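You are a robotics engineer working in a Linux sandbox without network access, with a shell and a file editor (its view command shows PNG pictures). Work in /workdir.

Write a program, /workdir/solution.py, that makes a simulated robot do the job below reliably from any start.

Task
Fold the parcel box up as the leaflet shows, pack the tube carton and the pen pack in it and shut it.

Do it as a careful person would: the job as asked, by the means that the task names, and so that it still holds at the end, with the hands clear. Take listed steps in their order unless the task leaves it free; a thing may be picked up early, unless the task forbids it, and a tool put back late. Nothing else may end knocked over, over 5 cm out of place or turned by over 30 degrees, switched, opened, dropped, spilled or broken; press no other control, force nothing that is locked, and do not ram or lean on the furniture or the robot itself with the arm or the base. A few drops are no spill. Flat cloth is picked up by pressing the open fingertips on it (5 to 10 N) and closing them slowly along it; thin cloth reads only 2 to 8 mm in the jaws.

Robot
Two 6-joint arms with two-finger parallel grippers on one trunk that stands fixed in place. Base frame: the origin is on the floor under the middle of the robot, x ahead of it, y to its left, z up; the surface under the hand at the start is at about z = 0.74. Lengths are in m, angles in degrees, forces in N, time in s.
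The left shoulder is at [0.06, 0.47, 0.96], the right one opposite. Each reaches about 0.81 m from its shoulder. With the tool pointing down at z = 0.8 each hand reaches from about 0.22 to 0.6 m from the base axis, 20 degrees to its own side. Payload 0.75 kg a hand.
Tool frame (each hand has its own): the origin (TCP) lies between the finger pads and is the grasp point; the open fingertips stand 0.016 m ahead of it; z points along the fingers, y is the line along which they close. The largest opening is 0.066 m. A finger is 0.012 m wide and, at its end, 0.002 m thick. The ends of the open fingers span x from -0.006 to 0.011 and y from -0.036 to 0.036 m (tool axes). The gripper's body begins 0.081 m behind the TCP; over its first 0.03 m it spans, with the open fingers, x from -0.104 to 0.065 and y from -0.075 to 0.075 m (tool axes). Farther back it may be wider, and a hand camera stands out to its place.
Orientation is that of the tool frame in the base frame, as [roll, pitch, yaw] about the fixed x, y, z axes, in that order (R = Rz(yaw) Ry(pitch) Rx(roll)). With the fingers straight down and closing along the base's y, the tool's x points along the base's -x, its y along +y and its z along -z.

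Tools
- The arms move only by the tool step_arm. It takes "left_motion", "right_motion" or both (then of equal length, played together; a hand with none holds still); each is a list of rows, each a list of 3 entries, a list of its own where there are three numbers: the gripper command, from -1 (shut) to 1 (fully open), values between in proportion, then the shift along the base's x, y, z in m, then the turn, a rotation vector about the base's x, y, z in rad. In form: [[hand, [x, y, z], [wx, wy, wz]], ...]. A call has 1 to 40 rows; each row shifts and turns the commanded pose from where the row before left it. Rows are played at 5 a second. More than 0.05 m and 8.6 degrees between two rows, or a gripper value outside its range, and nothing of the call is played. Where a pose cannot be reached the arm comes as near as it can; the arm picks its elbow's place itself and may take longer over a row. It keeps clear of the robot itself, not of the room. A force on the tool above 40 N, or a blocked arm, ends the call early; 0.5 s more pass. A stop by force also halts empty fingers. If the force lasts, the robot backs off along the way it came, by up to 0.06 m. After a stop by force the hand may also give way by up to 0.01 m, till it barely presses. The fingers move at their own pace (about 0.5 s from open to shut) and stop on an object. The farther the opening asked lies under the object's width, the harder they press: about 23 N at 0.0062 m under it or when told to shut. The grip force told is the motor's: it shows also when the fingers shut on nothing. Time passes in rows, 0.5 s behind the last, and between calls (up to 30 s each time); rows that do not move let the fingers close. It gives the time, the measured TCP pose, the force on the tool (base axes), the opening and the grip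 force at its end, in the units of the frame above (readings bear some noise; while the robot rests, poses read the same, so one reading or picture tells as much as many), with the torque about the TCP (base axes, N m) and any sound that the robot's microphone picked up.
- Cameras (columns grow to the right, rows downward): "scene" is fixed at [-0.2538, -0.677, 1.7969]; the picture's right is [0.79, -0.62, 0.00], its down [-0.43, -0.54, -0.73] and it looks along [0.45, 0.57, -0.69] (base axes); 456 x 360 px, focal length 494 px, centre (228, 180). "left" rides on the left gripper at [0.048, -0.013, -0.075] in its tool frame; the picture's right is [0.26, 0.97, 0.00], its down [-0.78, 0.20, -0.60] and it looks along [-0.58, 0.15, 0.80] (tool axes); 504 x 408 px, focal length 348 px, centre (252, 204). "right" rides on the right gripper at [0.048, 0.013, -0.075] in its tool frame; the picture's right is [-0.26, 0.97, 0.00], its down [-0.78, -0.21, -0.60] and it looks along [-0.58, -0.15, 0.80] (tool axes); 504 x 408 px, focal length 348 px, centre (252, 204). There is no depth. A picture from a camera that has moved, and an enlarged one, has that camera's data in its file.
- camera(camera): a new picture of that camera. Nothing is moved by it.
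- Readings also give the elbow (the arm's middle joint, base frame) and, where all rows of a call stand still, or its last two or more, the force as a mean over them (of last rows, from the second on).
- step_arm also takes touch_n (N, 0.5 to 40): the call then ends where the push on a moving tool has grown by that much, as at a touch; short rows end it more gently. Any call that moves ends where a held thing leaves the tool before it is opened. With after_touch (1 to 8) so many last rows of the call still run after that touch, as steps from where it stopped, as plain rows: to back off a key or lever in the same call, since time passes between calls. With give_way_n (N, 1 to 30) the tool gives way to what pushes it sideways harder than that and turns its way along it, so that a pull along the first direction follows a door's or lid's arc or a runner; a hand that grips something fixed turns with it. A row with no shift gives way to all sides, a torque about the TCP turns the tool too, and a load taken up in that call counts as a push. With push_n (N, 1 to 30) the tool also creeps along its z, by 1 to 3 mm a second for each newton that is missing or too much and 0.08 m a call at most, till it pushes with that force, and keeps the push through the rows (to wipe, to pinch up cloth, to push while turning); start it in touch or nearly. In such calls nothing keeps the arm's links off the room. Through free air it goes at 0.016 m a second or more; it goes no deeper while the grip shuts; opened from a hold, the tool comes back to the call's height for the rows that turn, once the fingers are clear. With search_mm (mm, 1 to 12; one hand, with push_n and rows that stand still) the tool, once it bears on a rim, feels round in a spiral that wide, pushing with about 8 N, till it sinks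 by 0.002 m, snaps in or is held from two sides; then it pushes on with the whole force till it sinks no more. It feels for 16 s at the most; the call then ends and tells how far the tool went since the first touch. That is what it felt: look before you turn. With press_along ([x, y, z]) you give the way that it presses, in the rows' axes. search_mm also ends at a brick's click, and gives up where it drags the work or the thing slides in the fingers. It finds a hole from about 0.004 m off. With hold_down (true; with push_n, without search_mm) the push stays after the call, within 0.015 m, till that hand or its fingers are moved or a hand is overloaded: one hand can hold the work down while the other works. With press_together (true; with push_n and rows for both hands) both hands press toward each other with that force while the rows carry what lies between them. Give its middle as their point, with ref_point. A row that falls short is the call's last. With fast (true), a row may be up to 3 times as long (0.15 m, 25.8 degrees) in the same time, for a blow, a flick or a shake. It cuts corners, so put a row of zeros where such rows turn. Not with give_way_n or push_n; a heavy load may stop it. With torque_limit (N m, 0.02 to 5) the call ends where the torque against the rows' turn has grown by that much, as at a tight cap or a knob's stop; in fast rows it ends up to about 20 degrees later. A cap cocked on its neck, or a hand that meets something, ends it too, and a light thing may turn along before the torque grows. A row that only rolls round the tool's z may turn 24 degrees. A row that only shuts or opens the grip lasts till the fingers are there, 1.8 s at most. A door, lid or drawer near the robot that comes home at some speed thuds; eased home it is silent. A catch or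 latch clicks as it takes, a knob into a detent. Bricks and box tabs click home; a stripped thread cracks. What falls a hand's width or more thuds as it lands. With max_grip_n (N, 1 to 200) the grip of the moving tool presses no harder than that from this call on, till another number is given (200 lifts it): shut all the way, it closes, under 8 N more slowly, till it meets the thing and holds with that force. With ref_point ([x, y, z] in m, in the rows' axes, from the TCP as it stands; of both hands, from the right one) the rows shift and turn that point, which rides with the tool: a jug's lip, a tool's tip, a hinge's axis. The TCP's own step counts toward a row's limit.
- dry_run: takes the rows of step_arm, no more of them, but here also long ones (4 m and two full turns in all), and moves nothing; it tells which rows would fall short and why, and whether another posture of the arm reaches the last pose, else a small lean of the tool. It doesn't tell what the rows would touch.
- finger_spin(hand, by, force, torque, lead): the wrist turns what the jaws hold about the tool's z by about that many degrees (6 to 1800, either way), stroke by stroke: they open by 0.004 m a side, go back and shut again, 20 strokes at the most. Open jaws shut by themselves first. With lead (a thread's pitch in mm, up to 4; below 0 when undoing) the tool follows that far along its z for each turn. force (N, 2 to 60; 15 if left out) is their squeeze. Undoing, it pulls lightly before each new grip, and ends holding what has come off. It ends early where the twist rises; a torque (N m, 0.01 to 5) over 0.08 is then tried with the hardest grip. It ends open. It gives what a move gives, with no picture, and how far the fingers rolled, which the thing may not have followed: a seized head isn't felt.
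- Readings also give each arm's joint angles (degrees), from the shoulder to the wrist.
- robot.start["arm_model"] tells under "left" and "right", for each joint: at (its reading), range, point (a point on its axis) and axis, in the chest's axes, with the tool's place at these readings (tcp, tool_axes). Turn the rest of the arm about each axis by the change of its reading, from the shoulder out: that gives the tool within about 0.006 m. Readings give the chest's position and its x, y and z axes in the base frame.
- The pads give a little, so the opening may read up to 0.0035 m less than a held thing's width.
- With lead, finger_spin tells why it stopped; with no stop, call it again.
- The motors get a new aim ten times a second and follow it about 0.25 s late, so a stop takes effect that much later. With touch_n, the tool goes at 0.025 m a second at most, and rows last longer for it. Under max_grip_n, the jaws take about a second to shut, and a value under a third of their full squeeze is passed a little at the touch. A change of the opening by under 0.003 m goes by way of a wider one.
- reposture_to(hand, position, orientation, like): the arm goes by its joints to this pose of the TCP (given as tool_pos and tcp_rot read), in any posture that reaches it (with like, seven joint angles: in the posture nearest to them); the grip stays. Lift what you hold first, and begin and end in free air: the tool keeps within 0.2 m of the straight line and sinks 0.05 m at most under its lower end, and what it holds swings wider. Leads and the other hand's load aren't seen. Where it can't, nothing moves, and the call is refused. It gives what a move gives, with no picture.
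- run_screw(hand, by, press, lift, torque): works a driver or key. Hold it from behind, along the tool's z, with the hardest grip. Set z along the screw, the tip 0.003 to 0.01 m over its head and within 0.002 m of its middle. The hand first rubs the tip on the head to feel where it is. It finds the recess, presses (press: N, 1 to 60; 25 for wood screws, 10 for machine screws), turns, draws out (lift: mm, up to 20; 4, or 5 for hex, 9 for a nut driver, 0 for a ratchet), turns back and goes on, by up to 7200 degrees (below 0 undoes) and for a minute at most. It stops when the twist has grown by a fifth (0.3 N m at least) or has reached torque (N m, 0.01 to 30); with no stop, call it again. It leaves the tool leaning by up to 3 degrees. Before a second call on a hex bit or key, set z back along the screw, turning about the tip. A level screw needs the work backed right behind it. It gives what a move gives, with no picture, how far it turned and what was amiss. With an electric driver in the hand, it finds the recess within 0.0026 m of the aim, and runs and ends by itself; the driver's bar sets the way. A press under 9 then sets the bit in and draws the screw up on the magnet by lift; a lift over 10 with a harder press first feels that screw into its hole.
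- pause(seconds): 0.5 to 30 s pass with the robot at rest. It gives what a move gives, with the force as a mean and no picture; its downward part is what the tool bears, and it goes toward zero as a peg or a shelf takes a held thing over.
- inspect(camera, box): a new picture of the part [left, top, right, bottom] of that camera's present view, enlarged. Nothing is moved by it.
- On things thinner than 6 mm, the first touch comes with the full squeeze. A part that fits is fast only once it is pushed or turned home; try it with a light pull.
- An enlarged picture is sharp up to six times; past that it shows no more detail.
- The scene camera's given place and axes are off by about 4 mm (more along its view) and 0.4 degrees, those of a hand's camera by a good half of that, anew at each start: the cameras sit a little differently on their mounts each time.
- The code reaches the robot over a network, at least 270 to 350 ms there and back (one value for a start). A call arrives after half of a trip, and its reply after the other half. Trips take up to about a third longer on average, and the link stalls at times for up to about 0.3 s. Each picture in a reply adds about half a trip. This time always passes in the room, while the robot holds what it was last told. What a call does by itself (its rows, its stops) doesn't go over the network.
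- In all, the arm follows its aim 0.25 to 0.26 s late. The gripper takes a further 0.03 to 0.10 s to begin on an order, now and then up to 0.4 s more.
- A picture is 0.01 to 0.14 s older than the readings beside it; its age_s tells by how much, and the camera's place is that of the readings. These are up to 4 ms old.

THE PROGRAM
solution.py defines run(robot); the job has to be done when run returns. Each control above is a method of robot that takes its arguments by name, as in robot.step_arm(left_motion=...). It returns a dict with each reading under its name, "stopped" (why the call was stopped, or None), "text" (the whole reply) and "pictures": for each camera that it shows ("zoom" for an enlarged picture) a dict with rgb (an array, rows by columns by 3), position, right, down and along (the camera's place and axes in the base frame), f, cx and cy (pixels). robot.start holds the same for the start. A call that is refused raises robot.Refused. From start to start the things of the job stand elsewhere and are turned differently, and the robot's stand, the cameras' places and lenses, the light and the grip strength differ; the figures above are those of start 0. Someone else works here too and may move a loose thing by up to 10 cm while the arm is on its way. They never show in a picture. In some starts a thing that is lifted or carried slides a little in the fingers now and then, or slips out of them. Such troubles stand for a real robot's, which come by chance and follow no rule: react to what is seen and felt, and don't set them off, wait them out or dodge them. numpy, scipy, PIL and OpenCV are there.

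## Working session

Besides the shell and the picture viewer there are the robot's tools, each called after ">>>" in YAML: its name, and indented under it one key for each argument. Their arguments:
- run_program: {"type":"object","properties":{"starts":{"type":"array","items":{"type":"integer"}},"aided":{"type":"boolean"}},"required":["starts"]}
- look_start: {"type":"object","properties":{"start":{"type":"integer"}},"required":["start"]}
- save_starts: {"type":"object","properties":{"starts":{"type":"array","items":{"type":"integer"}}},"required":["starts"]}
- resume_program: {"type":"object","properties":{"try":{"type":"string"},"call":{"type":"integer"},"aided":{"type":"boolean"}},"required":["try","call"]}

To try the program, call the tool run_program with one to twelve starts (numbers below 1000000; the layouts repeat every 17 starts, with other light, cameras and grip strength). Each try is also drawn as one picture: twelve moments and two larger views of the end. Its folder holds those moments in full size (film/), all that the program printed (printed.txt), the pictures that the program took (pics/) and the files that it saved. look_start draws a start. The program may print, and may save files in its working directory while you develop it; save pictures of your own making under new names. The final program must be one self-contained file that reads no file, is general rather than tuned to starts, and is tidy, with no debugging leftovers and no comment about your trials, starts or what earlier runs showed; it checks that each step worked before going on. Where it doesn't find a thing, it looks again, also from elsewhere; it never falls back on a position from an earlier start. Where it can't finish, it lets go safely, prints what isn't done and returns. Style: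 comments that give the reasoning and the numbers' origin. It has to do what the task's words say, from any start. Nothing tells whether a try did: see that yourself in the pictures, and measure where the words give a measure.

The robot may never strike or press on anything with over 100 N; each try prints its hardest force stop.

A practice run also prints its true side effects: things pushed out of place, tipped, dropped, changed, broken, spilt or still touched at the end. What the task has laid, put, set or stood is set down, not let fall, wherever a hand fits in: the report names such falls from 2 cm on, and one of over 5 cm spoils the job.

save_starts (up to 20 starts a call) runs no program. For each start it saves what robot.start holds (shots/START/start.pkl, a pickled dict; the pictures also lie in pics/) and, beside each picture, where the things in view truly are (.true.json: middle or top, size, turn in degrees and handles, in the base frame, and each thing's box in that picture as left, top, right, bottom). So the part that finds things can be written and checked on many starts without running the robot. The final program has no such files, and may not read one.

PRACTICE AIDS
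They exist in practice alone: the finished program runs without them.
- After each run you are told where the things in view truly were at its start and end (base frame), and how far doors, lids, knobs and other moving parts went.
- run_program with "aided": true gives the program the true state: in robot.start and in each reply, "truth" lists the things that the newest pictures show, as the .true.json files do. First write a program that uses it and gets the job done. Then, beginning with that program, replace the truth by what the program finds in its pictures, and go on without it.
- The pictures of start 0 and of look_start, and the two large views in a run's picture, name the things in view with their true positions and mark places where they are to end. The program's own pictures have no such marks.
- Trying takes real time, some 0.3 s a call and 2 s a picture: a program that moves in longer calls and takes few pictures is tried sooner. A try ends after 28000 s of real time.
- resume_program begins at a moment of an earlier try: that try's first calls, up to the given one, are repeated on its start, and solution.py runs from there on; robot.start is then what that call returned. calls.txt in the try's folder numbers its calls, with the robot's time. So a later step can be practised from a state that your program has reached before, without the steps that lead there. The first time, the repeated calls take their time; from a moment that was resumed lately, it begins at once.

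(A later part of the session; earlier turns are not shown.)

```bash
cd /workdir; for s in 0 9 11 12; do echo "##### $s"; grep -n "" runs/065_start$s/notes.txt | sed -n '/turning in the back ears/,$p' | cut -c1-230 | head -48; done
```

```text
##### 0
45:== 224 t=624 turning in the back ears: FS=83 FFE=83 FBE=82 NS=88 NFE=83 NBE=83 @0.370,0.031,92 moved [-1.2 -1.2  0.1] err [-9.6  1.6 -0.5] sh 0.80 {'FBE': 83, 'NBE': 83}
46:== 228 t=633 turning in the back ears: FS=83 FFE=83 FBE=82 NS=88 NFE=83 NBE=83 @0.370,0.031,92 moved [-0.6 -0.9  0.4] err [-9.   1.9 -0.2] sh 0.86 {'FBE': 83, 'NBE': 83}
47:236 down FW=3 WT=2 IW=2 FS=83 FFE=83 FBE=82 NS=87 NFE=83 NBE=83 @0.371,0.036,-268 r [-101.8   -0.2   62. ] F[-0.5  0.2 -2.3] w40.0 l [-45.2 134.   34.4] F[-0.8  0.9  1.5] w65.8
48:240 roll 75 WT=74 IW=12 FS=83 FFE=83 FBE=82 NS=87 NFE=83 NBE=83 @0.371,0.036,-268 l [-47.3 114.8  63.2] F[ 1.2  3.8 -4.7] w65.8 r [ -8.9 111.2   3.8] F[-2.2 -3.4 18. ] w0.2
49:243 roll 110 WT=114 IW=8 FS=83 FFE=83 FBE=82 NS=87 NFE=83 NBE=83 @0.371,0.036,-268 l [-10.8 110.8  36.1] F[-0.2  3.9  1.9] w0.0 r [ -9.  111.3   3.7] F[-2.9 -3.4 18.4] w0.2
50:== 249 t=690 locking the front wall: WT=59 FS=83 FFE=83 FBE=82 NS=87 NFE=83 NBE=83 @0.371,0.035,93 moved [0.7 3.3 0.6] err [-9.3  1.2 -0.6] sh 0.79 {'WT': 57}
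51:== 253 t=698 locking the front wall: WT=59 FS=83 FFE=83 FBE=82 NS=87 NFE=83 NBE=83 @0.371,0.035,93 moved [1.3 3.7 0.8] err [-8.7  1.6 -0.4] sh 0.89 {'WT': 58}
52:264 hook up FW=47 WT=47 IW=-2 FS=83 FFE=83 FBE=82 NS=86 NFE=84 NBE=83 @0.371,0.036,-267 l [ -7.5 114.6  55.8] F[-2.7  5.6 -1. ] w2.0
53:271 hooked FW=44 WT=104 IW=6 FS=84 FFE=89 FBE=82 NS=86 NFE=84 NBE=83 @0.371,0.036,-267 l [-7.9 98.3 32.5] F[-1.9  4.4  5.3] w47.1 r [ -6.9 -15.5   3.8] F[-2.3 -3.7 17.5] w0.0
54:279 88/112 FW=87 WT=94 IW=22 FS=92 FFE=95 FBE=82 NS=90 NFE=89 NBE=83 @0.371,0.036,-267 l [-7.2 69.1 33.2] F[-3.6  4.7 12.7] w36.9
55:STOPPED 282 stopped in row 2 (left hand): the held thing left the tool; the commanded pose is now the 
56:287 pinched FW=89 WT=96 IW=63 FS=90 FFE=90 FBE=82 NS=90 NFE=90 NBE=82 @0.369,0.035,-268 l [-8.3 76.9 20.2] F[ 1.4 -2.7  1.6] w20.4
57:290 let go FW=51 WT=60 IW=36 FS=83 FFE=83 FBE=82 NS=88 NFE=85 NBE=82 @0.369,0.039,-268 l [-7.9 75.5 68.3] F[ 0.8  0.1 -1.3] w29.7
58:== 294 t=785 locking the front wall: FW=51 WT=60 IW=36 FS=83 FFE=83 FBE=82 NS=88 NFE=85 NBE=82 @0.369,0.039,92 moved [-1.8  3.4 -0.7] err [-8.5  1.  -0.1] sh 0.84 {'FW': 39}
59:== 298 t=793 locking the front wall: FW=51 WT=60 IW=36 FS=83 FFE=83 FBE=82 NS=88 NFE=85 NBE=82 @0.369,0.039,92 moved [-1.4  3.5 -0.9] err [-8.1  1.1 -0.3] sh 0.86 {'FW': 49}
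60:301 on FW=51 WT=60 IW=36 FS=83 FFE=83 FBE=nan NS=88 NFE=85 NBE=nan @0.369,0.039,-268 l [-10.2  36.7   3.2] F[-0.9  1.6 12.8] w0.0 r [ -10.  -212.2    3.3] F[-0.1  0.4 10.2] w0.0
61:== 306 t=812 locking the front wall: FW=51 WT=60 IW=36 FS=83 FFE=83 FBE=82 NS=88 NFE=85 NBE=82 @0.368,0.027,90 moved [0.7 2.2 0.3] err [-7.3  3.2  0.3] sh 0.74 {}
62:== 310 t=820 locking the front wall: FW=51 WT=60 IW=36 FS=83 FFE=83 FBE=82 NS=88 NFE=85 NBE=82 @0.368,0.027,90 moved [0.6 1.  0.3] err [-7.4  2.   0.3] sh 0.79 {}
63:== 313 t=826 locking the front wall: FW=51 WT=60 IW=36 FS=83 FFE=83 FBE=82 NS=88 NFE=85 NBE=82 @0.368,0.027,90 moved [0.4 0.8 0.3] err [-7.6  1.8  0.3] sh 0.93 {}
64:STOPPED 323 stopped in row 15 (left hand): the force on the tool passed its limit at 40 N (the reading
65:323 TROUBLE stopped in row 15 (left hand): the force on the tool passed its limit at 40 N (the readings are from after the stop); the commanded pose is now the measured one FW=54 WT=60 IW=36 FS=83 FFE=83 FBE=82 NS=87 NFE=85 NBE
66:== 331 t=867 locking the front wall: FW=46 WT=60 IW=36 FS=82 FFE=83 FBE=82 NS=87 NFE=84 NBE=82 @0.373,0.018,89 moved [  4.7 -10.6  -1.7] err [-7.9  0.2 -0.3] sh 0.71 {'FW': 43}
67:== 335 t=875 locking the front wall: FW=46 WT=60 IW=36 FS=82 FFE=83 FBE=82 NS=87 NFE=84 NBE=82 @0.373,0.018,89 moved [ 5.1 -9.2 -1.3] err [-7.5  1.6  0.1] sh 0.81 {'FW': 45}
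68:== 338 t=883 locking the front wall: FW=46 WT=60 IW=36 FS=82 FFE=83 FBE=82 NS=87 NFE=84 NBE=82 @0.373,0.018,89 moved [ 5.1 -9.3 -1.2] err [-7.5  1.5  0.1] sh 0.91 {'FW': 44}
69:342 on FW=46 WT=60 IW=36 FS=82 FFE=83 FBE=nan NS=87 NFE=84 NBE=nan @0.373,0.018,89 l [-8.8 36.6  3.4] F[ 0.7 -1.7 16.7] w0.0 r [  -7.5 -213.5    3.2] F[ 0.7 -0.2 10.6] w0.0
70:== 346 t=904 locking the front wall: FW=46 WT=60 IW=36 FS=82 FFE=83 FBE=82 NS=87 NFE=84 NBE=82 @0.368,0.026,90 moved [ 0.3 -1.2 -0.8] err [-7.7  0.8 -0.8] sh 0.62 {}
71:== 349 t=910 locking the front wall: FW=46 WT=60 IW=36 FS=82 FFE=83 FBE=82 NS=87 NFE=84 NBE=82 @0.368,0.026,90 moved [ 0.3 -0.7 -0.4] err [-7.7  1.3 -0.4] sh 0.70 {}
72:== 352 t=916 locking the front wall: FW=46 WT=60 IW=36 FS=82 FFE=83 FBE=82 NS=87 NFE=84 NBE=82 @0.368,0.026,90 moved [ 0.1 -0.9 -0.3] err [-7.9  1.1 -0.3] sh 0.89 {}
73:359 88/112 FW=20 WT=119 IW=37 FS=82 FFE=114 FBE=82 NS=85 NFE=118 NBE=82 @0.375,0.019,88 l [ -4.2 100.5  24.1] F[-2.6 14.3  9. ] w38.7
74:366 pinched FW=9 WT=119 IW=58 FS=80 FFE=98 FBE=82 NS=84 NFE=98 NBE=82 @0.359,0.009,88 l [-5.6 94.5 12.9] F[ 1.  -2.6  0.5] w0.2
75:372 let go FW=10 WT=128 IW=54 FS=76 FFE=86 FBE=82 NS=84 NFE=100 NBE=82 @0.359,0.006,88 l [ -4.3 100.3  63.6] F[ 0.1 -0.8 -1.6] w30.0
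76:== 376 t=971 locking the front wall: FW=10 WT=128 IW=54 FS=76 FFE=86 FBE=82 NS=84 NFE=100 NBE=82 @0.359,0.006,88 moved [-11.4 -19.6  -2.2] err [-10.3   1.5  -0.6] sh 0.63 {'FW': 6, 'FS': 84, 'NFE': 80}
77:== 380 t=980 locking the front wall: FW=10 WT=128 IW=54 FS=76 FFE=86 FBE=82 NS=84 NFE=100 NBE=82 @0.359,0.006,88 moved [ -8.7 -19.8  -2.2] err [-7.6  1.3 -0.5] sh 0.82 {'FW': 5, 'NFE': 80}
78:== 383 t=987 locking the front wall: FW=10 WT=128 IW=54 FS=76 FFE=86 FBE=82 NS=84 NFE=100 NBE=82 @0.359,0.006,88 moved [ -8.5 -19.9  -2.2] err [-7.4  1.3 -0.5] sh 0.92 {'FW': 4, 'NFE': 80}
79:Traceback (most recent call last):
80:  File "solution.py", line 1865, in run
81:    J.stage=name; step()
82:                  ~~~~^^
83:  File "solution.py", line 1748, in roll_front
84:    self.fold(place, self.lock_front, {"front": 83}, [("front", "top", "inner")])
85:    ~~~~~~~~~^^^^^^^^^^^^^^^^^^^^^^^^^^^^^^^^^^^^^^^^^^^^^^^^^^^^^^^^^^^^^^^^^^^^
86:  File "solution.py", line 1599, in fold
87:    raise Trouble(", ".join(f"the {name} is at {self.box.angle[name]:.0f} degrees" for name in least))
88:<run_path>.Trouble: the front is at 4 degrees
89:
90:END FW=10 WT=128 IW=54 FS=76 FFE=86 FBE=82 NS=84 NFE=100 NBE=82 @0.359,0.006,88
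##### 9
46:== 230 t=616 turning in the back ears: FS=82 FFE=83 FBE=82 NS=85 NFE=82 NBE=82 @0.385,0.031,89 moved [-0.1  0.2 -0. ] err [-3.5  2.6  0.3] sh 0.86 {'FBE': 83, 'NBE': 83}
47:238 down FW=3 WT=2 IW=2 FS=82 FFE=83 FBE=82 NS=85 NFE=82 NBE=82 @0.382,0.031,89 r [-97.1   1.4  58.6] F[ 0.4  0.7 -1.5] w39.6 l [-36.  140.7  33.4] F[-1.2  0.8  1.3] w65.5
48:243 roll 75 WT=61 IW=13 FS=82 FFE=83 FBE=82 NS=85 NFE=82 NBE=82 @0.384,0.030,89 l [-39.5 121.3  61.6] F[ 0.8  3.6 -4.3] w65.9 r [ -2.1 116.4   0.7] F[-2.4 -4.1 16.7] w0.1
49:245 roll 110 WT=102 IW=10 FS=82 FFE=83 FBE=82 NS=85 NFE=82 NBE=82 @0.384,0.030,89 l [ -4.5 117.8  35.8] F[-0.9  4.2  2.8] w0.0 r [ -2.  116.5   0.6] F[-0.7 -2.8 17.3] w0.1
50:== 251 t=674 locking the front wall: WT=52 FS=82 FFE=83 FBE=82 NS=85 NFE=82 NBE=82 @0.384,0.029,89 moved [-1.1 -1.   0.3] err [-3.6  3.5  0.6] sh 0.88 {'WT': 53}
51:261 hook up FW=44 WT=49 FS=82 FFE=83 FBE=82 NS=85 NFE=82 NBE=82 @0.384,0.030,90 l [ -2.2 115.7  57. ] F[-4.7  4.4 -2.7] w1.5
52:265 hooked FW=38 WT=102 IW=7 FS=82 FFE=83 FBE=82 NS=85 NFE=82 NBE=82 @0.384,0.030,90 l [ -2.6 103.4  30. ] F[-1.1  4.1  2.7] w47.7 r [ -2.3 -12.7   2. ] F[-2.5 -3.8 17.6] w0.0
53:273 88/112 FW=84 WT=89 IW=25 FS=92 FFE=97 FBE=82 NS=90 NFE=90 NBE=82 @0.384,0.030,90 l [-2.6 70.3 34.3] F[-5.1  5.9 14.2] w37.9
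54:280 pinched FW=89 WT=81 IW=84 FS=89 FFE=90 FBE=82 NS=89 NFE=90 NBE=82 @0.384,0.030,89 l [-3.5 77.4 20.8] F[ 0.6 -1.7  3. ] w16.7
55:284 let go FW=86 WT=73 IW=64 BW=2 LID=2 FS=88 FFE=89 FBE=81 NS=88 NFE=89 NBE=82 @0.383,0.046,88 l [-3.3 67.2 63.9] F[-0.3  0.2 -1.9] w30.5
56:== 288 t=757 locking the front wall: FW=52 WT=58 IW=50 FS=88 FFE=83 FBE=81 NS=88 NFE=83 NBE=82 @0.384,0.032,88 moved [ 0.5  2.6 -1.1] err [-3.1  3.1  0.5] sh 0.90 {'FW': 53}
57:== 292 t=764 locking the front wall: FW=52 WT=58 IW=50 FS=88 FFE=83 FBE=81 NS=85 NFE=83 NBE=82 @0.384,0.032,88 moved [ 0.6  1.8 -1. ] err [-3.1  2.4  0.6] sh 0.92 {'FW': 53}
58:296 on FW=52 WT=58 IW=50 FS=82 FFE=83 FBE=nan NS=85 NFE=83 NBE=nan @0.384,0.032,88 l [-2.9 36.3  1.4] F[ 2.1 -0.2 12.6] w0.0 r [   0.6 -212.6    3.2] F[0.7 0.5 7.9] w0.2
59:== 301 t=784 locking the front wall: FW=52 WT=58 IW=50 FS=82 FFE=83 FBE=81 NS=85 NFE=83 NBE=82 @0.385,0.027,89 moved [-1.2  2.3 -0.8] err [-3.7  3.3  0.2] sh 0.90 {}
60:309 88/112 FW=68 WT=16 IW=106 FS=92 FFE=101 FBE=81 NS=91 NFE=94 NBE=82 @0.385,0.028,89 l [-2.5 78.1 29.4] F[-4.7  7.2 11.7] w40.8
61:316 pinched FW=68 WT=22 IW=101 FS=92 FFE=100 FBE=81 NS=90 NFE=88 NBE=82 @0.387,0.024,89 l [-1.7 80.9 25. ] F[ 1.5 -3.8  6.4] w40.0
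62:319 let go FW=65 WT=22 IW=99 FS=89 FFE=91 FBE=81 NS=89 NFE=88 NBE=82 @0.383,0.033,88 l [-2.  78.4 64.8] F[ 0.3  0.5 -2.8] w40.0
63:SOUND 320 0.0, 1.0, 0.0], [0.0, 0.0, 1.0]] heard: thud
64:== 323 t=838 locking the front wall: FW=50 WT=32 IW=61 FS=82 FFE=83 FBE=81 NS=85 NFE=83 NBE=82 @0.385,0.046,88 moved [ 0.4 19.  -1.3] err [-3.2  3.4 -0.1] sh 0.87 {'FW': 52}
65:== 327 t=846 locking the front wall: FW=50 WT=32 IW=61 FS=82 FFE=83 FBE=81 NS=85 NFE=83 NBE=82 @0.385,0.046,88 moved [ 0.1 18.2 -1.2] err [-3.6  2.5  0.1] sh 0.82 {'FW': 54}
66:== 330 t=853 locking the front wall: FW=50 WT=32 IW=61 FS=82 FFE=83 FBE=81 NS=85 NFE=83 NBE=82 @0.385,0.046,88 moved [ 0.9 18.  -1.3] err [-2.8  2.3 -0.1] sh 0.85 {'FW': 54}
67:333 on FW=50 WT=32 IW=61 FS=82 FFE=83 FBE=nan NS=85 NFE=83 NBE=nan @0.385,0.046,88 l [-1.2 37.3  1.7] F[ 1.3 -2.2  7.1] w0.2 r [   0.1 -212.3    3.3] F[-2.1 -1.  10. ] w0.0
68:== 338 t=872 locking the front wall: FW=50 WT=32 IW=61 FS=82 FFE=83 FBE=81 NS=85 NFE=83 NBE=82 @0.384,0.028,89 moved [-2.   3.8 -0.7] err [-3.5  3.8  0.3] sh 0.88 {}
69:347 88/112 FW=43 WT=40 IW=87 FS=89 FFE=130 FBE=81 NS=90 NFE=130 NBE=82 @0.389,0.026,88 l [ 0.3 95.1 32. ] F[-10.9  17.9  21.1] w43.7
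70:354 pinched FW=62 WT=27 IW=23 FS=82 FFE=84 FBE=81 NS=83 NFE=84 NBE=81 @0.382,-0.001,88 l [ -1.7 101.5  28.1] F[ 2.1 -4.1  7.7] w8.4
71:357 let go FW=48 WT=32 IW=41 FS=82 FFE=83 FBE=81 NS=83 NFE=82 NBE=81 @0.381,0.005,88 l [ -0.8 107.9  64.6] F[ 0.1 -1.1 -1.9] w30.1
72:== 361 t=928 locking the front wall: FW=48 WT=32 IW=41 FS=82 FFE=83 FBE=81 NS=83 NFE=82 NBE=81 @0.381,0.007,88 moved [ -2.5 -21.1  -1.4] err [-3.   3.8 -0.1] sh 0.88 {'FW': 51}
73:== 365 t=936 locking the front wall: FW=48 WT=32 IW=41 FS=82 FFE=83 FBE=81 NS=83 NFE=82 NBE=81 @0.381,0.007,88 moved [ -2.9 -22.8  -1.2] err [-3.4  2.1  0. ] sh 0.87 {'FW': 49}
74:Traceback (most recent call last):
75:  File "solution.py", line 1865, in run
76:    J.stage=name; step()
77:                  ~~~~^^
78:  File "solution.py", line 1748, in roll_front
79:    self.fold(place, self.lock_front, {"front": 83}, [("front", "top", "inner")])
80:    ~~~~~~~~~^^^^^^^^^^^^^^^^^^^^^^^^^^^^^^^^^^^^^^^^^^^^^^^^^^^^^^^^^^^^^^^^^^^^
81:  File "solution.py", line 1599, in fold
82:    raise Trouble(", ".join(f"the {name} is at {self.box.angle[name]:.0f} degrees" for name in least))
83:<run_path>.Trouble: the front is at 49 degrees
84:
85:END FW=48 WT=32 IW=41 FS=82 FFE=83 FBE=81 NS=83 NFE=82 NBE=81 @0.381,0.007,88
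##### 11
45:== 219 t=590 turning in the back ears: FS=82 FFE=83 FBE=84 NS=86 NFE=82 NBE=82 @0.358,0.032,91 moved [-0.  -2.   0.3] err [ 1.6 -1.3 -0. ] sh 0.93 {'FBE': 83, 'NBE': 83}
46:227 down FW=3 FS=82 FFE=82 FBE=83 NS=86 NFE=82 NBE=82 @0.355,0.031,-269 r [-88.1  -1.1  59.2] F[ 0.5 -0.1 -2.3] w39.7 l [-27.9 137.6  33.5] F[-1.6  1.4  1.1] w65.7
47:232 roll 75 WT=58 IW=13 FS=82 FFE=82 FBE=83 NS=86 NFE=82 NBE=82 @0.355,0.030,-269 l [-30.3 119.3  62.4] F[ 0.9  3.5 -4.5] w65.8 r [  5.7 114.3   3.1] F[-3.6 -6.6 18.4] w0.1
48:234 roll 110 WT=98 IW=10 FS=82 FFE=82 FBE=83 NS=86 NFE=82 NBE=82 @0.355,0.030,-269 l [  1.3 115.8  36.9] F[-1.1  3.4  2.3] w0.0 r [  5.8 114.4   3.1] F[-3.2 -3.9 17.9] w0.1
49:== 240 t=647 locking the front wall: WT=50 FS=82 FFE=82 FBE=83 NS=86 NFE=82 NBE=82 @0.355,0.029,91 moved [-2.2 -2.2 -0. ] err [ 2.4 -0.5 -0. ] sh 0.93 {'WT': 52}
50:248 hook up FW=42 WT=48 FS=82 FFE=82 FBE=83 NS=86 NFE=82 NBE=82 @0.355,0.030,-268 l [  3.8 111.6  56.8] F[-1.6  4.5 -3.3] w1.8
51:252 hooked FW=39 WT=101 IW=7 FS=82 FFE=82 FBE=83 NS=86 NFE=82 NBE=82 @0.355,0.030,-268 l [  5.2 100.1  30.9] F[-0.1  4.5  3.9] w47.6 r [  4.  -17.7   3.2] F[-0.5 -2.6 17.4] w0.0
52:260 88/112 FW=68 WT=96 IW=12 FS=89 FFE=107 FBE=83 NS=89 NFE=100 NBE=82 @0.356,0.030,-268 l [ 2.2 68.8 26.9] F[-2.4  2.5  5.2] w46.4
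53:267 pinched FW=76 WT=31 IW=89 FS=92 FFE=107 FBE=83 NS=87 NFE=88 NBE=82 @0.356,0.033,-270 l [ 3.  70.2 23.6] F[ 1.1 -2.3  4.2] w40.9
54:270 let go FW=72 WT=24 IW=95 FS=87 FFE=90 FBE=83 NS=87 NFE=88 NBE=82 @0.355,0.040,-269 l [ 3.  68.5 64.5] F[ 0.8  0.3 -2.1] w40.2
55:SOUND 271 0.0, 1.0, 0.0], [0.0, 0.0, 1.0]] heard: thud
56:== 274 t=724 locking the front wall: FW=40 WT=41 IW=55 FS=82 FFE=82 FBE=83 NS=86 NFE=82 NBE=82 @0.356,0.054,90 moved [ 1.  24.8 -1.2] err [ 2.3 -0.7 -0.3] sh 0.97 {'FW': 42}
57:== 278 t=731 locking the front wall: FW=40 WT=41 IW=55 FS=82 FFE=82 FBE=83 NS=86 NFE=82 NBE=82 @0.356,0.054,90 moved [ 1.  24.3 -1.2] err [ 2.3 -1.2 -0.2] sh 0.97 {'FW': 40}
58:282 on FW=40 WT=41 IW=55 FS=82 FFE=82 FBE=nan NS=86 NFE=82 NBE=82 @0.356,0.054,-270 l [-1.5 35.8  2.8] F[ 1.2 -0.3 11.5] w0.1 r [   2.3 -215.6    3.2] F[1.3 1.1 9.9] w0.0
59:== 287 t=751 locking the front wall: FW=40 WT=41 IW=55 FS=82 FFE=82 FBE=83 NS=86 NFE=82 NBE=82 @0.358,0.031,90 moved [ 0.1  1.6 -0.4] err [ 2.1 -1.4 -0.4] sh 0.97 {}
60:294 88/112 FW=21 WT=88 IW=74 FS=82 FFE=98 FBE=83 NS=85 NFE=99 NBE=82 @0.364,0.026,88 l [-3.2 75.8 26.3] F[-3.   4.6  3.7] w36.9
61:301 pinched FW=16 WT=89 IW=87 FS=80 FFE=94 FBE=83 NS=84 NFE=94 NBE=82 @0.364,0.014,89 l [-4.1 92.9 15.8] F[ 1.2 -2.4  0.5] w0.0
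62:307 let go FW=11 WT=89 IW=88 FS=74 FFE=85 FBE=83 NS=74 NFE=86 NBE=82 @0.362,0.013,89 l [-1.  93.5 65.5] F[ 0.  -1.  -1.5] w30.0
63:== 311 t=807 locking the front wall: FW=11 WT=89 IW=88 FS=74 FFE=85 FBE=83 NS=74 NFE=86 NBE=82 @0.362,0.013,89 moved [  4.5 -18.2  -0.6] err [ 2.6 -1.6 -0. ] sh 0.80 {'FW': 13, 'NS': 83}
64:== 315 t=815 locking the front wall: FW=11 WT=89 IW=88 FS=74 FFE=85 FBE=83 NS=74 NFE=86 NBE=82 @0.362,0.013,89 moved [  4.6 -18.8  -0.6] err [ 2.7 -2.2 -0. ] sh 0.84 {'FW': 12, 'NS': 83}
65:== 318 t=822 locking the front wall: FW=11 WT=89 IW=88 FS=74 FFE=85 FBE=83 NS=74 NFE=86 NBE=82 @0.362,0.013,89 moved [  4.7 -19.1  -0.6] err [ 2.8 -2.5 -0. ] sh 0.87 {'FW': 13, 'NS': 84}
66:321 on FW=11 WT=89 IW=88 FS=74 FFE=85 FBE=nan NS=74 NFE=86 NBE=nan @0.362,0.013,89 l [ 2.7 31.8  2.6] F[-1.8  3.6 11.6] w0.1 r [   4.1 -216.2    3.5] F[1.7 0.  8.7] w0.0
67:== 326 t=842 locking the front wall: FW=12 WT=89 IW=88 FS=73 FFE=86 FBE=83 NS=73 NFE=86 NBE=82 @0.358,0.028,90 moved [ 0.1 -1.8 -0.5] err [ 2.1 -1.8 -0.5] sh 0.70 {'NS': 82}
68:== 330 t=849 locking the front wall: FW=12 WT=89 IW=88 FS=73 FFE=86 FBE=83 NS=73 NFE=86 NBE=82 @0.358,0.028,90 moved [ 0.2 -2.2 -0.5] err [ 2.2 -2.2 -0.5] sh 0.87 {'NS': 83}
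69:336 TROUBLE the left hand met something on its way FW=12 WT=88 IW=88 FS=72 FFE=86 FBE=83 NS=72 NFE=86 NBE=82 @0.358,0.028,90 l [  4.1 170.4  21.6] F[-11.2  13.7  23.1] w49.0 r [  5.2 -17.3   3.3] F[-0.3 -1.3 17.7] w0.0
70:== 344 t=883 locking the front wall: FW=12 WT=88 IW=88 FS=71 FFE=86 FBE=83 NS=72 NFE=86 NBE=82 @0.359,0.028,90 moved [0.3 0.5 0. ] err [ 1.5 -1.7 -0.5] sh 0.83 {'FW': 13, 'NS': 82}
71:== 348 t=892 locking the front wall: FW=12 WT=88 IW=88 FS=71 FFE=86 FBE=83 NS=72 NFE=86 NBE=82 @0.359,0.028,90 moved [0.3 0.3 0. ] err [ 1.5 -1.8 -0.5] sh 0.88 {'FW': 13, 'NS': 82}
72:Traceback (most recent call last):
73:  File "solution.py", line 1865, in run
74:    J.stage=name; step()
75:                  ~~~~^^
76:  File "solution.py", line 1748, in roll_front
77:    self.fold(place, self.lock_front, {"front": 83}, [("front", "top", "inner")])
78:    ~~~~~~~~~^^^^^^^^^^^^^^^^^^^^^^^^^^^^^^^^^^^^^^^^^^^^^^^^^^^^^^^^^^^^^^^^^^^^
79:  File "solution.py", line 1599, in fold
80:    raise Trouble(", ".join(f"the {name} is at {self.box.angle[name]:.0f} degrees" for name in least))
81:<run_path>.Trouble: the front is at 13 degrees
82:
83:END FW=12 WT=88 IW=88 FS=71 FFE=86 FBE=83 NS=72 NFE=86 NBE=82 @0.359,0.028,90
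##### 12
45:== 226 t=611 turning in the back ears: FS=82 FFE=84 FBE=82 NS=88 NFE=83 NBE=82 @0.358,0.036,90 moved [-0.7 -2.  -0.8] err [-0.4 -5.3 -0.5] sh 0.98 {'FBE': 83, 'NBE': 83}
46:234 down FW=3 WT=2 FS=82 FFE=84 FBE=82 NS=86 NFE=83 NBE=82 @0.356,0.035,90 r [-91.3  -3.9  62.3] F[ 0.6  0.3 -2.7] w39.8 l [-33.2 134.   33.5] F[-2.   1.1  0.7] w66.1
47:239 roll 75 WT=66 IW=12 FS=82 FFE=84 FBE=82 NS=86 NFE=83 NBE=82 @0.357,0.034,-270 l [-34.9 113.3  63.4] F[ 0.3  4.3 -4. ] w66.1 r [  2.6 111.7   3.3] F[ 0.9  2.1 16.3] w0.2
48:241 roll 110 WT=102 IW=9 FS=82 FFE=84 FBE=82 NS=86 NFE=83 NBE=82 @0.357,0.034,-270 l [  0.9 111.4  36.4] F[-0.3  4.   3. ] w0.2 r [  2.6 111.6   3.3] F[ 1.   1.8 16.9] w0.2
49:== 247 t=669 locking the front wall: WT=52 FS=82 FFE=84 FBE=82 NS=86 NFE=83 NBE=82 @0.356,0.033,90 moved [-2.  -2.5  0. ] err [-0.4 -4.8 -0.4] sh 0.97 {'WT': 53}
50:258 hook up FW=45 WT=45 FS=82 FFE=83 FBE=82 NS=86 NFE=83 NBE=82 @0.356,0.034,-270 l [  0.7 108.   55.9] F[-2.1  3.  -4.1] w2.1
51:262 hooked FW=41 WT=101 IW=7 FS=82 FFE=85 FBE=82 NS=86 NFE=83 NBE=82 @0.356,0.034,-270 l [ 1.1 94.5 30. ] F[-0.8  3.9  3.3] w47.2 r [  1.  -21.2   3.6] F[-2.2 -1.  16.3] w0.1
52:270 88/112 FW=86 WT=92 IW=21 FS=92 FFE=96 FBE=82 NS=90 NFE=89 NBE=82 @0.356,0.034,-270 l [ 0.4 62.3 32.7] F[-3.6  3.3 14. ] w37.2
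53:277 pinched FW=89 WT=95 IW=64 FS=90 FFE=90 FBE=82 NS=90 NFE=90 NBE=82 @0.355,0.035,89 l [ 0.1 68.9 18.3] F[ 1.5 -3.2  1.1] w20.0
54:281 let go FW=51 WT=57 IW=37 FS=82 FFE=84 FBE=81 NS=88 NFE=85 NBE=82 @0.354,0.038,89 l [ 1.  70.7 65. ] F[ 0.6 -0.3 -1.6] w29.9
55:== 285 t=753 locking the front wall: FW=51 WT=57 IW=37 FS=82 FFE=84 FBE=81 NS=88 NFE=85 NBE=82 @0.354,0.038,89 moved [-1.9  5.3 -1.2] err [-0.3 -4.4 -0.6] sh 0.97 {'FW': 52}
56:== 289 t=760 locking the front wall: FW=51 WT=57 IW=37 FS=82 FFE=84 FBE=81 NS=88 NFE=85 NBE=82 @0.354,0.038,89 moved [-2.1  4.7 -1.2] err [-0.5 -5.1 -0.6] sh 0.94 {'FW': 52}
57:293 on FW=51 WT=57 IW=37 FS=82 FFE=84 FBE=nan NS=88 NFE=85 NBE=nan @0.354,0.038,89 l [-0.9 31.5 -0. ] F[ 0.3 -1.8  6.8] w0.0 r [  -0.9 -220.     2.7] F[ 0.  -0.9 12.1] w0.1
58:== 298 t=780 locking the front wall: FW=51 WT=57 IW=37 FS=82 FFE=84 FBE=81 NS=87 NFE=85 NBE=82 @0.360,0.034,90 moved [-0.9  0.5 -0.9] err [-0.9 -5.5 -0.9] sh 0.97 {}
59:306 88/112 FW=75 WT=66 IW=39 FS=85 FFE=104 FBE=81 NS=86 NFE=88 NBE=82 @0.366,0.030,88 l [ 2.7 70.2 45.2] F[-4.6  9.4 25.9] w37.5
60:313 pinched FW=91 WT=65 IW=61 FS=87 FFE=94 FBE=81 NS=87 NFE=94 NBE=82 @0.366,0.029,88 l [ 2.  70.  43.8] F[-1.3  1.3 26.3] w12.2
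61:STOPPED 314 stopped in row 4 (left hand): the force on the tool passed its limit at 42 N (the readings
62:314 TROUBLE stopped in row 4 (left hand): the force on the tool passed its limit at 42 N (the readings are from after the stop); the commanded pose is now the measured one FW=87 WT=74 IW=50 FS=87 FFE=90 FBE=81 NS=87 NFE=90 NBE=
63:== 322 t=836 locking the front wall: FW=52 WT=57 IW=37 FS=82 FFE=84 FBE=81 NS=88 NFE=85 NBE=82 @0.366,0.011,88 moved [  5.3 -18.7  -1.2] err [-1.6 -1.2 -0.2] sh 0.88 {'FW': 57}
64:== 326 t=843 locking the front wall: FW=52 WT=57 IW=37 FS=82 FFE=84 FBE=81 NS=88 NFE=85 NBE=82 @0.366,0.011,88 moved [  5.5 -18.6  -1.3] err [-1.4 -1.1 -0.3] sh 0.67 {'FW': 76}
65:== 329 t=850 locking the front wall: FW=52 WT=57 IW=37 FS=82 FFE=84 FBE=81 NS=88 NFE=85 NBE=82 @0.366,0.011,88 moved [ 6.5  3.8 -1.2] err [-0.4 21.3 -0.1] sh 0.35 {'FW': 98}
66:Traceback (most recent call last):
67:  File "solution.py", line 1865, in run
68:    J.stage=name; step()
69:                  ~~~~^^
70:  File "solution.py", line 1748, in roll_front
71:    self.fold(place, self.lock_front, {"front": 83}, [("front", "top", "inner")])
72:    ~~~~~~~~~^^^^^^^^^^^^^^^^^^^^^^^^^^^^^^^^^^^^^^^^^^^^^^^^^^^^^^^^^^^^^^^^^^^^
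73:  File "solution.py", line 1597, in fold
74:    if self.look(least, chains):
75:       ~~~~~~~~~^^^^^^^^^^^^^^^
76:  File "solution.py", line 1859, in look
77:    try: return super().look(*a,**k)
78:                ~~~~~~~~~~~~^^^^^^^^
79:  File "solution.py", line 1577, in look
80:    raise Trouble("the box is not in sight")
81:<run_path>.Trouble: the box is not in sight
82:
83:END FW=52 WT=57 IW=37 FS=82 FFE=84 FBE=81 NS=88 NFE=85 NBE=82 @0.366,0.011,88
```

```bash
cd /workdir; for s in 2 4 5 7 8 10 15; do echo "##### $s"; grep -E "hook up|hooked|88/112|pinched|let go|seated|SOUND|locking the" runs/065_start$s/notes.txt | cut -c1-200 | sed 's/FBE=[0-9]* //;s/NBE=[0-9]* //' | head -16; done
```

```text
##### 2
== 262 t=698 locking the front wall: WT=53 FS=83 FFE=83 NS=86 NFE=83 @0.359,0.033,92 moved [-2.1 -2.1  0.5] err [-3.1 -1.9 -0.6] sh 0.99 {'WT': 53}
273 hook up FW=48 WT=44 FS=83 FFE=83 NS=86 NFE=83 @0.359,0.034,-268 l [ -1.7 110.   57.2] F[-1.   3.4 -4.7] w1.9
280 hooked FW=48 WT=100 IW=6 FS=83 FFE=89 NS=86 NFE=84 @0.359,0.034,-268 l [-1.6 96.7 31. ] F[-1.4  5.1  5. ] w48.2 r [ -4.4 -15.4   4. ] F[-0.2 -1.5 18. ] w0.0
288 88/112 FW=84 WT=88 IW=30 FS=92 FFE=95 NS=91 NFE=92 @0.359,0.034,-268 l [-1.3 65.1 32.9] F[-1.8  1.4 11.5] w39.6
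295 pinched FW=90 WT=71 IW=109 FS=88 FFE=90 NS=88 NFE=90 @0.359,0.034,-269 l [-1.4 77.9 17.9] F[ 1.6 -2.7  4.3] w9.1
SOUND 298  1.0, 0.0], [-0.0004, 0.0, 1.0]] heard: click, click
299 let go FW=89 WT=80 IW=100 FS=89 FFE=90 NS=89 NFE=90 @0.358,0.037,-269 l [-2.1 77.1 64.6] F[ 0.1  0.5 -2.9] w30.1
== 303 t=787 locking the front wall: FW=89 WT=80 IW=100 FS=89 FFE=90 NS=89 NFE=90 @0.358,0.037,91 moved [-1.6  4.3 -1. ] err [-3.8 -1.6 -0.6] sh 0.99 {'FW': 92}
308 seated FW=90 WT=84 IW=95 FS=89 FFE=90 NS=89 NFE=90 @0.358,0.037,-269 l [-52.6  77.3  48.5] F[ 1.4 -2.6 21.3] w0.1
314 seated FW=89 WT=89 IW=90 FS=89 FFE=90 NS=89 NFE=90 @0.357,0.038,-269 l [48.1 74.3 48.2] F[ 2.8 -2.5 19.2] w0.1
##### 4
== 224 t=642 locking the front wall: WT=54 FS=83 FFE=83 NS=86 NFE=82 @0.359,0.036,89 moved [-0.4 -0.6 -0.4] err [ 0.5 -1.7 -0.4] sh 1.00 {'WT': 54}
233 hook up FW=45 WT=47 FS=83 FFE=83 NS=85 NFE=82 @0.359,0.036,89 l [  3.4 112.   57. ] F[-2.4  5.1 -3.7] w1.5
237 hooked FW=42 WT=103 IW=7 FS=83 FFE=86 NS=85 NFE=83 @0.359,0.036,89 l [ 1.1 98.  31.2] F[-1.6  4.5  4.8] w48.0 r [  1.9 -17.7   3.7] F[-1.4 -3.3 18.7] w0.2
245 88/112 FW=86 WT=89 IW=29 FS=92 FFE=96 NS=89 NFE=89 @0.359,0.036,89 l [ 1.5 66.3 33. ] F[-3.7  4.8 13.8] w37.3
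253 pinched FW=90 WT=71 IW=110 FS=88 FFE=90 NS=88 NFE=90 @0.360,0.030,88 l [ 2.7 78.1 19.8] F[ 2.3 -4.1  1.1] w8.5
SOUND 258 0.0, 1.0, 0.0], [0.0, 0.0, 1.0]] heard: click, click
258 let go FW=90 WT=79 IW=100 FS=89 FFE=90 NS=89 NFE=90 @0.360,0.035,88 l [ 3.7 77.5 67. ] F[ 0.9 -0.1 -2.2] w29.8
== 262 t=726 locking the front wall: FW=90 WT=79 IW=100 FS=89 FFE=90 NS=89 NFE=90 @0.360,0.035,88 moved [ 1.3 -0.9 -0.9] err [ 0.7 -1.6 -0.4] sh 0.99 {'FW': 91}
266 seated FW=90 WT=88 IW=92 FS=89 FFE=90 NS=89 NFE=90 @0.360,0.035,88 l [-49.1  75.1  48.5] F[ 1.   0.  20.5] w0.0
272 seated FW=89 WT=91 IW=88 FS=89 FFE=90 NS=89 NFE=90 @0.360,0.035,88 l [50.3 75.  48.3] F[-1.6  1.2 20.6] w0.0
##### 5
== 246 t=668 locking the front wall: WT=53 FS=83 FFE=83 NS=87 NFE=83 @0.370,0.036,90 moved [ 2.9 -0.4 -0.1] err [-4.4 -3.7 -0.5] sh 0.98 {'WT': 54}
257 hook up FW=44 WT=49 FS=83 FFE=83 NS=86 NFE=83 @0.369,0.036,-269 l [  0.4 109.8  56.6] F[-2.4  4.9 -1.2] w1.7
264 hooked FW=41 WT=102 IW=7 FS=83 FFE=85 NS=86 NFE=83 @0.369,0.036,-270 l [ 0.  96.9 31.7] F[-0.4  3.   3.7] w46.9 r [ -3.3 -17.8   3.7] F[-0.7 -2.8 17.3] w0.0
272 88/112 FW=84 WT=87 IW=30 FS=92 FFE=96 NS=90 NFE=89 @0.370,0.036,-270 l [-0.8 64.4 34.5] F[-4.   4.3 13.5] w37.7
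279 pinched FW=89 WT=94 IW=65 FS=90 FFE=90 NS=90 NFE=90 @0.369,0.038,90 l [ 0.  70.3 19.8] F[ 2.5 -3.9  2.6] w20.8
284 let go FW=87 WT=86 IW=56 BW=3 LID=3 FS=89 FFE=89 NS=89 NFE=89 @0.368,0.051,89 l [ 0.5 61.3 66.2] F[ 0.3  0.3 -2.3] w30.9
SOUND 285 0.0, 1.0, 0.0], [0.0, 0.0, 1.0]] heard: thud
== 287 t=756 locking the front wall: FW=50 WT=58 IW=39 FS=83 FFE=83 NS=88 NFE=85 @0.369,0.051,90 moved [-0.  15.  -0.4] err [-3.4 -3.7 -0.9] sh 0.91 {'FW': 40}
== 291 t=764 locking the front wall: FW=50 WT=58 IW=39 FS=83 FFE=83 NS=88 NFE=85 @0.369,0.051,90 moved [-0.3 15.1 -0.3] err [-3.7 -3.6 -0.8] sh 0.93 {'FW': 50}
== 299 t=783 locking the front wall: FW=50 WT=58 IW=39 FS=83 FFE=83 NS=88 NFE=85 @0.366,0.035,90 moved [ 2.   4.2 -0.7] err [-4.  -2.8 -0.7] sh 0.95 {}
306 88/112 FW=33 WT=68 IW=39 FS=83 FFE=83 NS=88 NFE=83 @0.372,0.031,89 l [ 1.7 97.9 24. ] F[1.3 7.1 1.8] w38.6
314 pinched FW=64 WT=33 IW=20 FS=82 FFE=84 NS=84 NFE=85 @0.377,0.004,89 l [-10.5  93.9  26.9] F[ 2.  -5.1  6.1] w10.0
317 let go FW=48 WT=46 IW=30 FS=82 FFE=83 NS=84 NFE=83 @0.375,0.008,89 l [-8.3 98.8 67.9] F[ 0.4 -0.3 -2.7] w30.3
== 321 t=837 locking the front wall: FW=48 WT=46 IW=30 FS=82 FFE=83 NS=84 NFE=83 @0.375,0.009,89 moved [  8.9 -26.6  -1.1] err [-4.1 -3.4 -0.8] sh 0.99 {'FW': 48}
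== 325 t=846 locking the front wall: FW=48 WT=46 IW=30 FS=82 FFE=83 NS=84 NFE=83 @0.375,0.009,89 moved [  8.7 -26.5  -1.1] err [-4.3 -3.3 -0.8] sh 0.99 {'FW': 48}
== 333 t=866 locking the front wall: FW=48 WT=46 IW=30 FS=82 FFE=83 NS=84 NFE=83 @0.367,0.028,90 moved [ 2.5 -3.  -0.9] err [-4.5 -3.  -0.9] sh 0.97 {}
##### 7
== 282 t=727 locking the front wall: WT=51 FS=84 FFE=82 NS=86 NFE=82 @0.348,0.031,92 moved [-2.2 -3.5 -0.5] err [ 7.8 -2.8 -1.2] sh 1.00 {'WT': 51}
293 hook up FW=43 WT=48 FS=84 FFE=82 NS=86 NFE=82 @0.347,0.032,-268 l [ 11.9 109.1  57.3] F[-2.7  4.4 -2.9] w1.8
300 hooked FW=39 WT=103 IW=7 FS=84 FFE=84 NS=86 NFE=82 @0.347,0.032,-268 l [11.4 96.5 30.3] F[-1.8  4.3  4.6] w47.5 r [  9.6 -19.2   1.7] F[-0.2  0.2 16.9] w0.0
308 88/112 FW=83 WT=81 IW=36 FS=92 FFE=98 NS=89 NFE=89 @0.347,0.032,-268 l [11.3 62.8 34.3] F[-3.6  4.4 16.3] w38.3
316 pinched FW=89 WT=72 IW=101 FS=88 FFE=90 NS=88 NFE=90 @0.346,0.030,-269 l [12.4 72.9 18.8] F[ 1.2 -2.9  0.5] w13.3
SOUND 318  1.0, 0.0], [-0.0004, 0.0, 1.0]] heard: click, click
319 let go FW=90 WT=79 IW=100 FS=89 FFE=90 NS=89 NFE=90 @0.346,0.034,-270 l [12.2 74.2 65.1] F[-0.9 -0.2 -2.5] w30.1
== 323 t=814 locking the front wall: FW=90 WT=79 IW=100 FS=89 FFE=90 NS=89 NFE=90 @0.346,0.034,90 moved [-3.1  2.5 -1.4] err [ 6.8 -3.2 -0.6] sh 1.00 {'FW': 91}
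328 seated FW=90 WT=84 IW=95 FS=89 FFE=90 NS=89 NFE=90 @0.346,0.034,-270 l [-42.8  73.7  48.5] F[ 0.4 -1.2 21.9] w0.0
334 seated FW=89 WT=87 IW=92 FS=89 FFE=90 NS=89 NFE=90 @0.345,0.035,-270 l [57.3 72.8 48.2] F[-0.9  2.4 21.7] w0.0
SOUND 476 0.0, 1.0, 0.0], [0.0, 0.0, 1.0]] heard: thud stopped in row 12 (right hand): the
SOUND 513 0.0, 1.0, 0.0], [0.0, 0.0, 1.0]] heard: thud stopped in row 38 (right hand): the
##### 8
== 244 t=670 locking the front wall: WT=53 FS=84 FFE=83 NS=87 NFE=82 @0.360,0.029,89 moved [ 2.5 -3.3 -0.6] err [ 3.9 -0.3  0. ] sh 0.89 {'WT': 53}
253 hook up FW=43 WT=49 FS=84 FFE=83 NS=86 NFE=83 @0.360,0.029,89 l [  3.4 113.3  56.6] F[-3.9  4.6 -2.5] w1.9
260 hooked FW=39 WT=104 IW=7 FS=84 FFE=86 NS=86 NFE=83 @0.360,0.029,89 l [ 3.9 98.9 31. ] F[-1.1  3.6  4.2] w48.0 r [  5.  -16.3   3.5] F[-1.3 -2.6 17.6] w0.0
268 88/112 FW=85 WT=88 IW=30 FS=92 FFE=95 NS=90 NFE=89 @0.360,0.029,89 l [ 5.4 67.  33.6] F[-2.6  4.6 13.4] w37.6
275 pinched FW=90 WT=72 IW=109 FS=88 FFE=90 NS=88 NFE=90 @0.359,0.028,88 l [ 6.1 78.1 18.8] F[ 1.3 -2.   1.5] w8.8
279 let go FW=90 WT=78 IW=100 FS=89 FFE=90 NS=89 NFE=90 @0.358,0.030,88 l [ 5.9 78.3 65. ] F[ 1.2  0.3 -2. ] w30.1
== 283 t=756 locking the front wall: FW=90 WT=78 IW=100 FS=89 FFE=90 NS=89 NFE=90 @0.358,0.030,88 moved [-1.8  1.2 -1. ] err [ 4.1 -0.1  0. ] sh 0.88 {'FW': 90, 'FFE': 83}
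SOUND 288 .0001], [-0.0002, -0.0001, 1.0]] heard: click, click
288 seated FW=89 WT=83 IW=96 FS=89 FFE=90 NS=89 NFE=90 @0.358,0.030,88 l [-44.7  79.   49.4] F[-0.9 -0.2 21.7] w0.0
294 seated FW=90 WT=86 IW=93 FS=89 FFE=90 NS=89 NFE=90 @0.358,0.031,88 l [53.1 77.4 49.2] F[-0.8 -0.  24.7] w0.0
##### 10
== 208 t=589 locking the front wall: WT=54 FS=83 FFE=83 NS=86 NFE=83 @0.358,0.035,91 moved [-3.2  1.2 -0.1] err [-3.9 -2.5 -0.5] sh 0.99 {'WT': 54}
217 hook up FW=44 WT=48 FS=83 FFE=83 NS=86 NFE=83 @0.357,0.035,-269 l [ -0.7 111.8  56.9] F[-2.4  4.4 -3.2] w2.0
221 hooked FW=41 WT=103 IW=6 FS=83 FFE=85 NS=86 NFE=82 @0.357,0.035,-269 l [-1.4 98.1 30.7] F[-1.1  4.4  4. ] w47.9 r [ -1.6 -17.5   3.9] F[-0.3 -0.6 17.2] w0.1
229 88/112 FW=85 WT=90 IW=23 FS=92 FFE=98 NS=90 NFE=89 @0.357,0.035,-269 l [-1.8 65.3 36.1] F[-4.9  6.8 16.7] w37.2
236 pinched FW=90 WT=70 IW=110 FS=88 FFE=90 NS=88 NFE=90 @0.357,0.032,-270 l [-1.8 76.5 20.3] F[ 1.4 -3.2  3.3] w8.8
240 let go FW=90 WT=78 IW=101 FS=89 FFE=90 NS=89 NFE=90 @0.356,0.036,89 l [-2.1 77.6 66.3] F[ 0.  -0.9 -1.9] w29.6
== 244 t=671 locking the front wall: FW=90 WT=78 IW=101 FS=89 FFE=90 NS=89 NFE=90 @0.356,0.036,89 moved [-1.8  0.9 -1.2] err [-3.6 -2.6  0.3] sh 1.00 {'FW': 89}
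SOUND 249 .0001], [-0.0002, -0.0001, 1.0]] heard: click, click
249 seated FW=89 WT=81 IW=98 FS=89 FFE=90 NS=89 NFE=90 @0.356,0.036,89 l [-55.   76.6  48.5] F[ 0.5 -0.2 20.3] w0.1
255 seated FW=90 WT=86 IW=93 FS=89 FFE=90 NS=89 NFE=90 @0.356,0.037,90 l [45.5 74.3 48.3] F[ 0.3  0.3 20.4] w0.1
##### 15
== 256 t=690 locking the front wall: WT=54 FS=82 FFE=83 NS=85 NFE=83 @0.358,-0.036,-90 moved [-0.6 -2.2  0.1] err [3.9 0.3 0.2] sh 1.00 {'WT': 54}
267 hook up FW=47 WT=44 FS=82 FFE=83 NS=85 NFE=83 @0.358,-0.038,-90 r [  5.  111.7  57.8] F[-1.3  2.5 -5. ] w1.6
274 hooked FW=44 WT=103 IW=6 FS=83 FFE=89 NS=86 NFE=84 @0.359,-0.038,-90 r [ 4.  99.  30.2] F[-1.7  4.4  6.5] w48.1 l [  4.1 -16.6   3.2] F[-1.6 -3.1 18.9] w0.0
282 88/112 FW=84 WT=88 IW=26 FS=92 FFE=98 NS=90 NFE=89 @0.359,-0.038,-90 r [ 4.  67.3 35.5] F[-5.5  7.6 19.7] w37.9
289 pinched FW=90 WT=70 IW=110 FS=88 FFE=90 NS=90 NFE=90 @0.358,-0.035,-89 r [ 3.6 78.4 17.3] F[ 0.4 -3.1  1.4] w8.8
SOUND 292 0.0001], [-0.0005, 0.0001, 1.0]] heard: click, click
293 let go FW=90 WT=80 IW=99 FS=89 FFE=90 NS=90 NFE=90 @0.358,-0.038,-88 r [ 1.1 81.  66. ] F[ 1.5  0.2 -2.8] w29.8
== 297 t=779 locking the front wall: FW=90 WT=80 IW=99 FS=89 FFE=90 NS=90 NFE=90 @0.358,-0.038,-88 moved [-0.1 -2.4  1.2] err [ 3.8 -0.1 -0.6] sh 0.97 {'FW': 90}
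302 seated FW=89 WT=88 IW=91 FS=89 FFE=90 NS=90 NFE=90 @0.358,-0.039,-88 r [-45.2  75.4  48.5] F[ 1.2 -0.6 18.3] w0.4
308 seated FW=89 WT=89 IW=90 FS=89 FFE=90 NS=90 NFE=90 @0.357,-0.039,-88 r [52.1 79.1 48.2] F[-0.4 -0.2 20.9] w0.4
```

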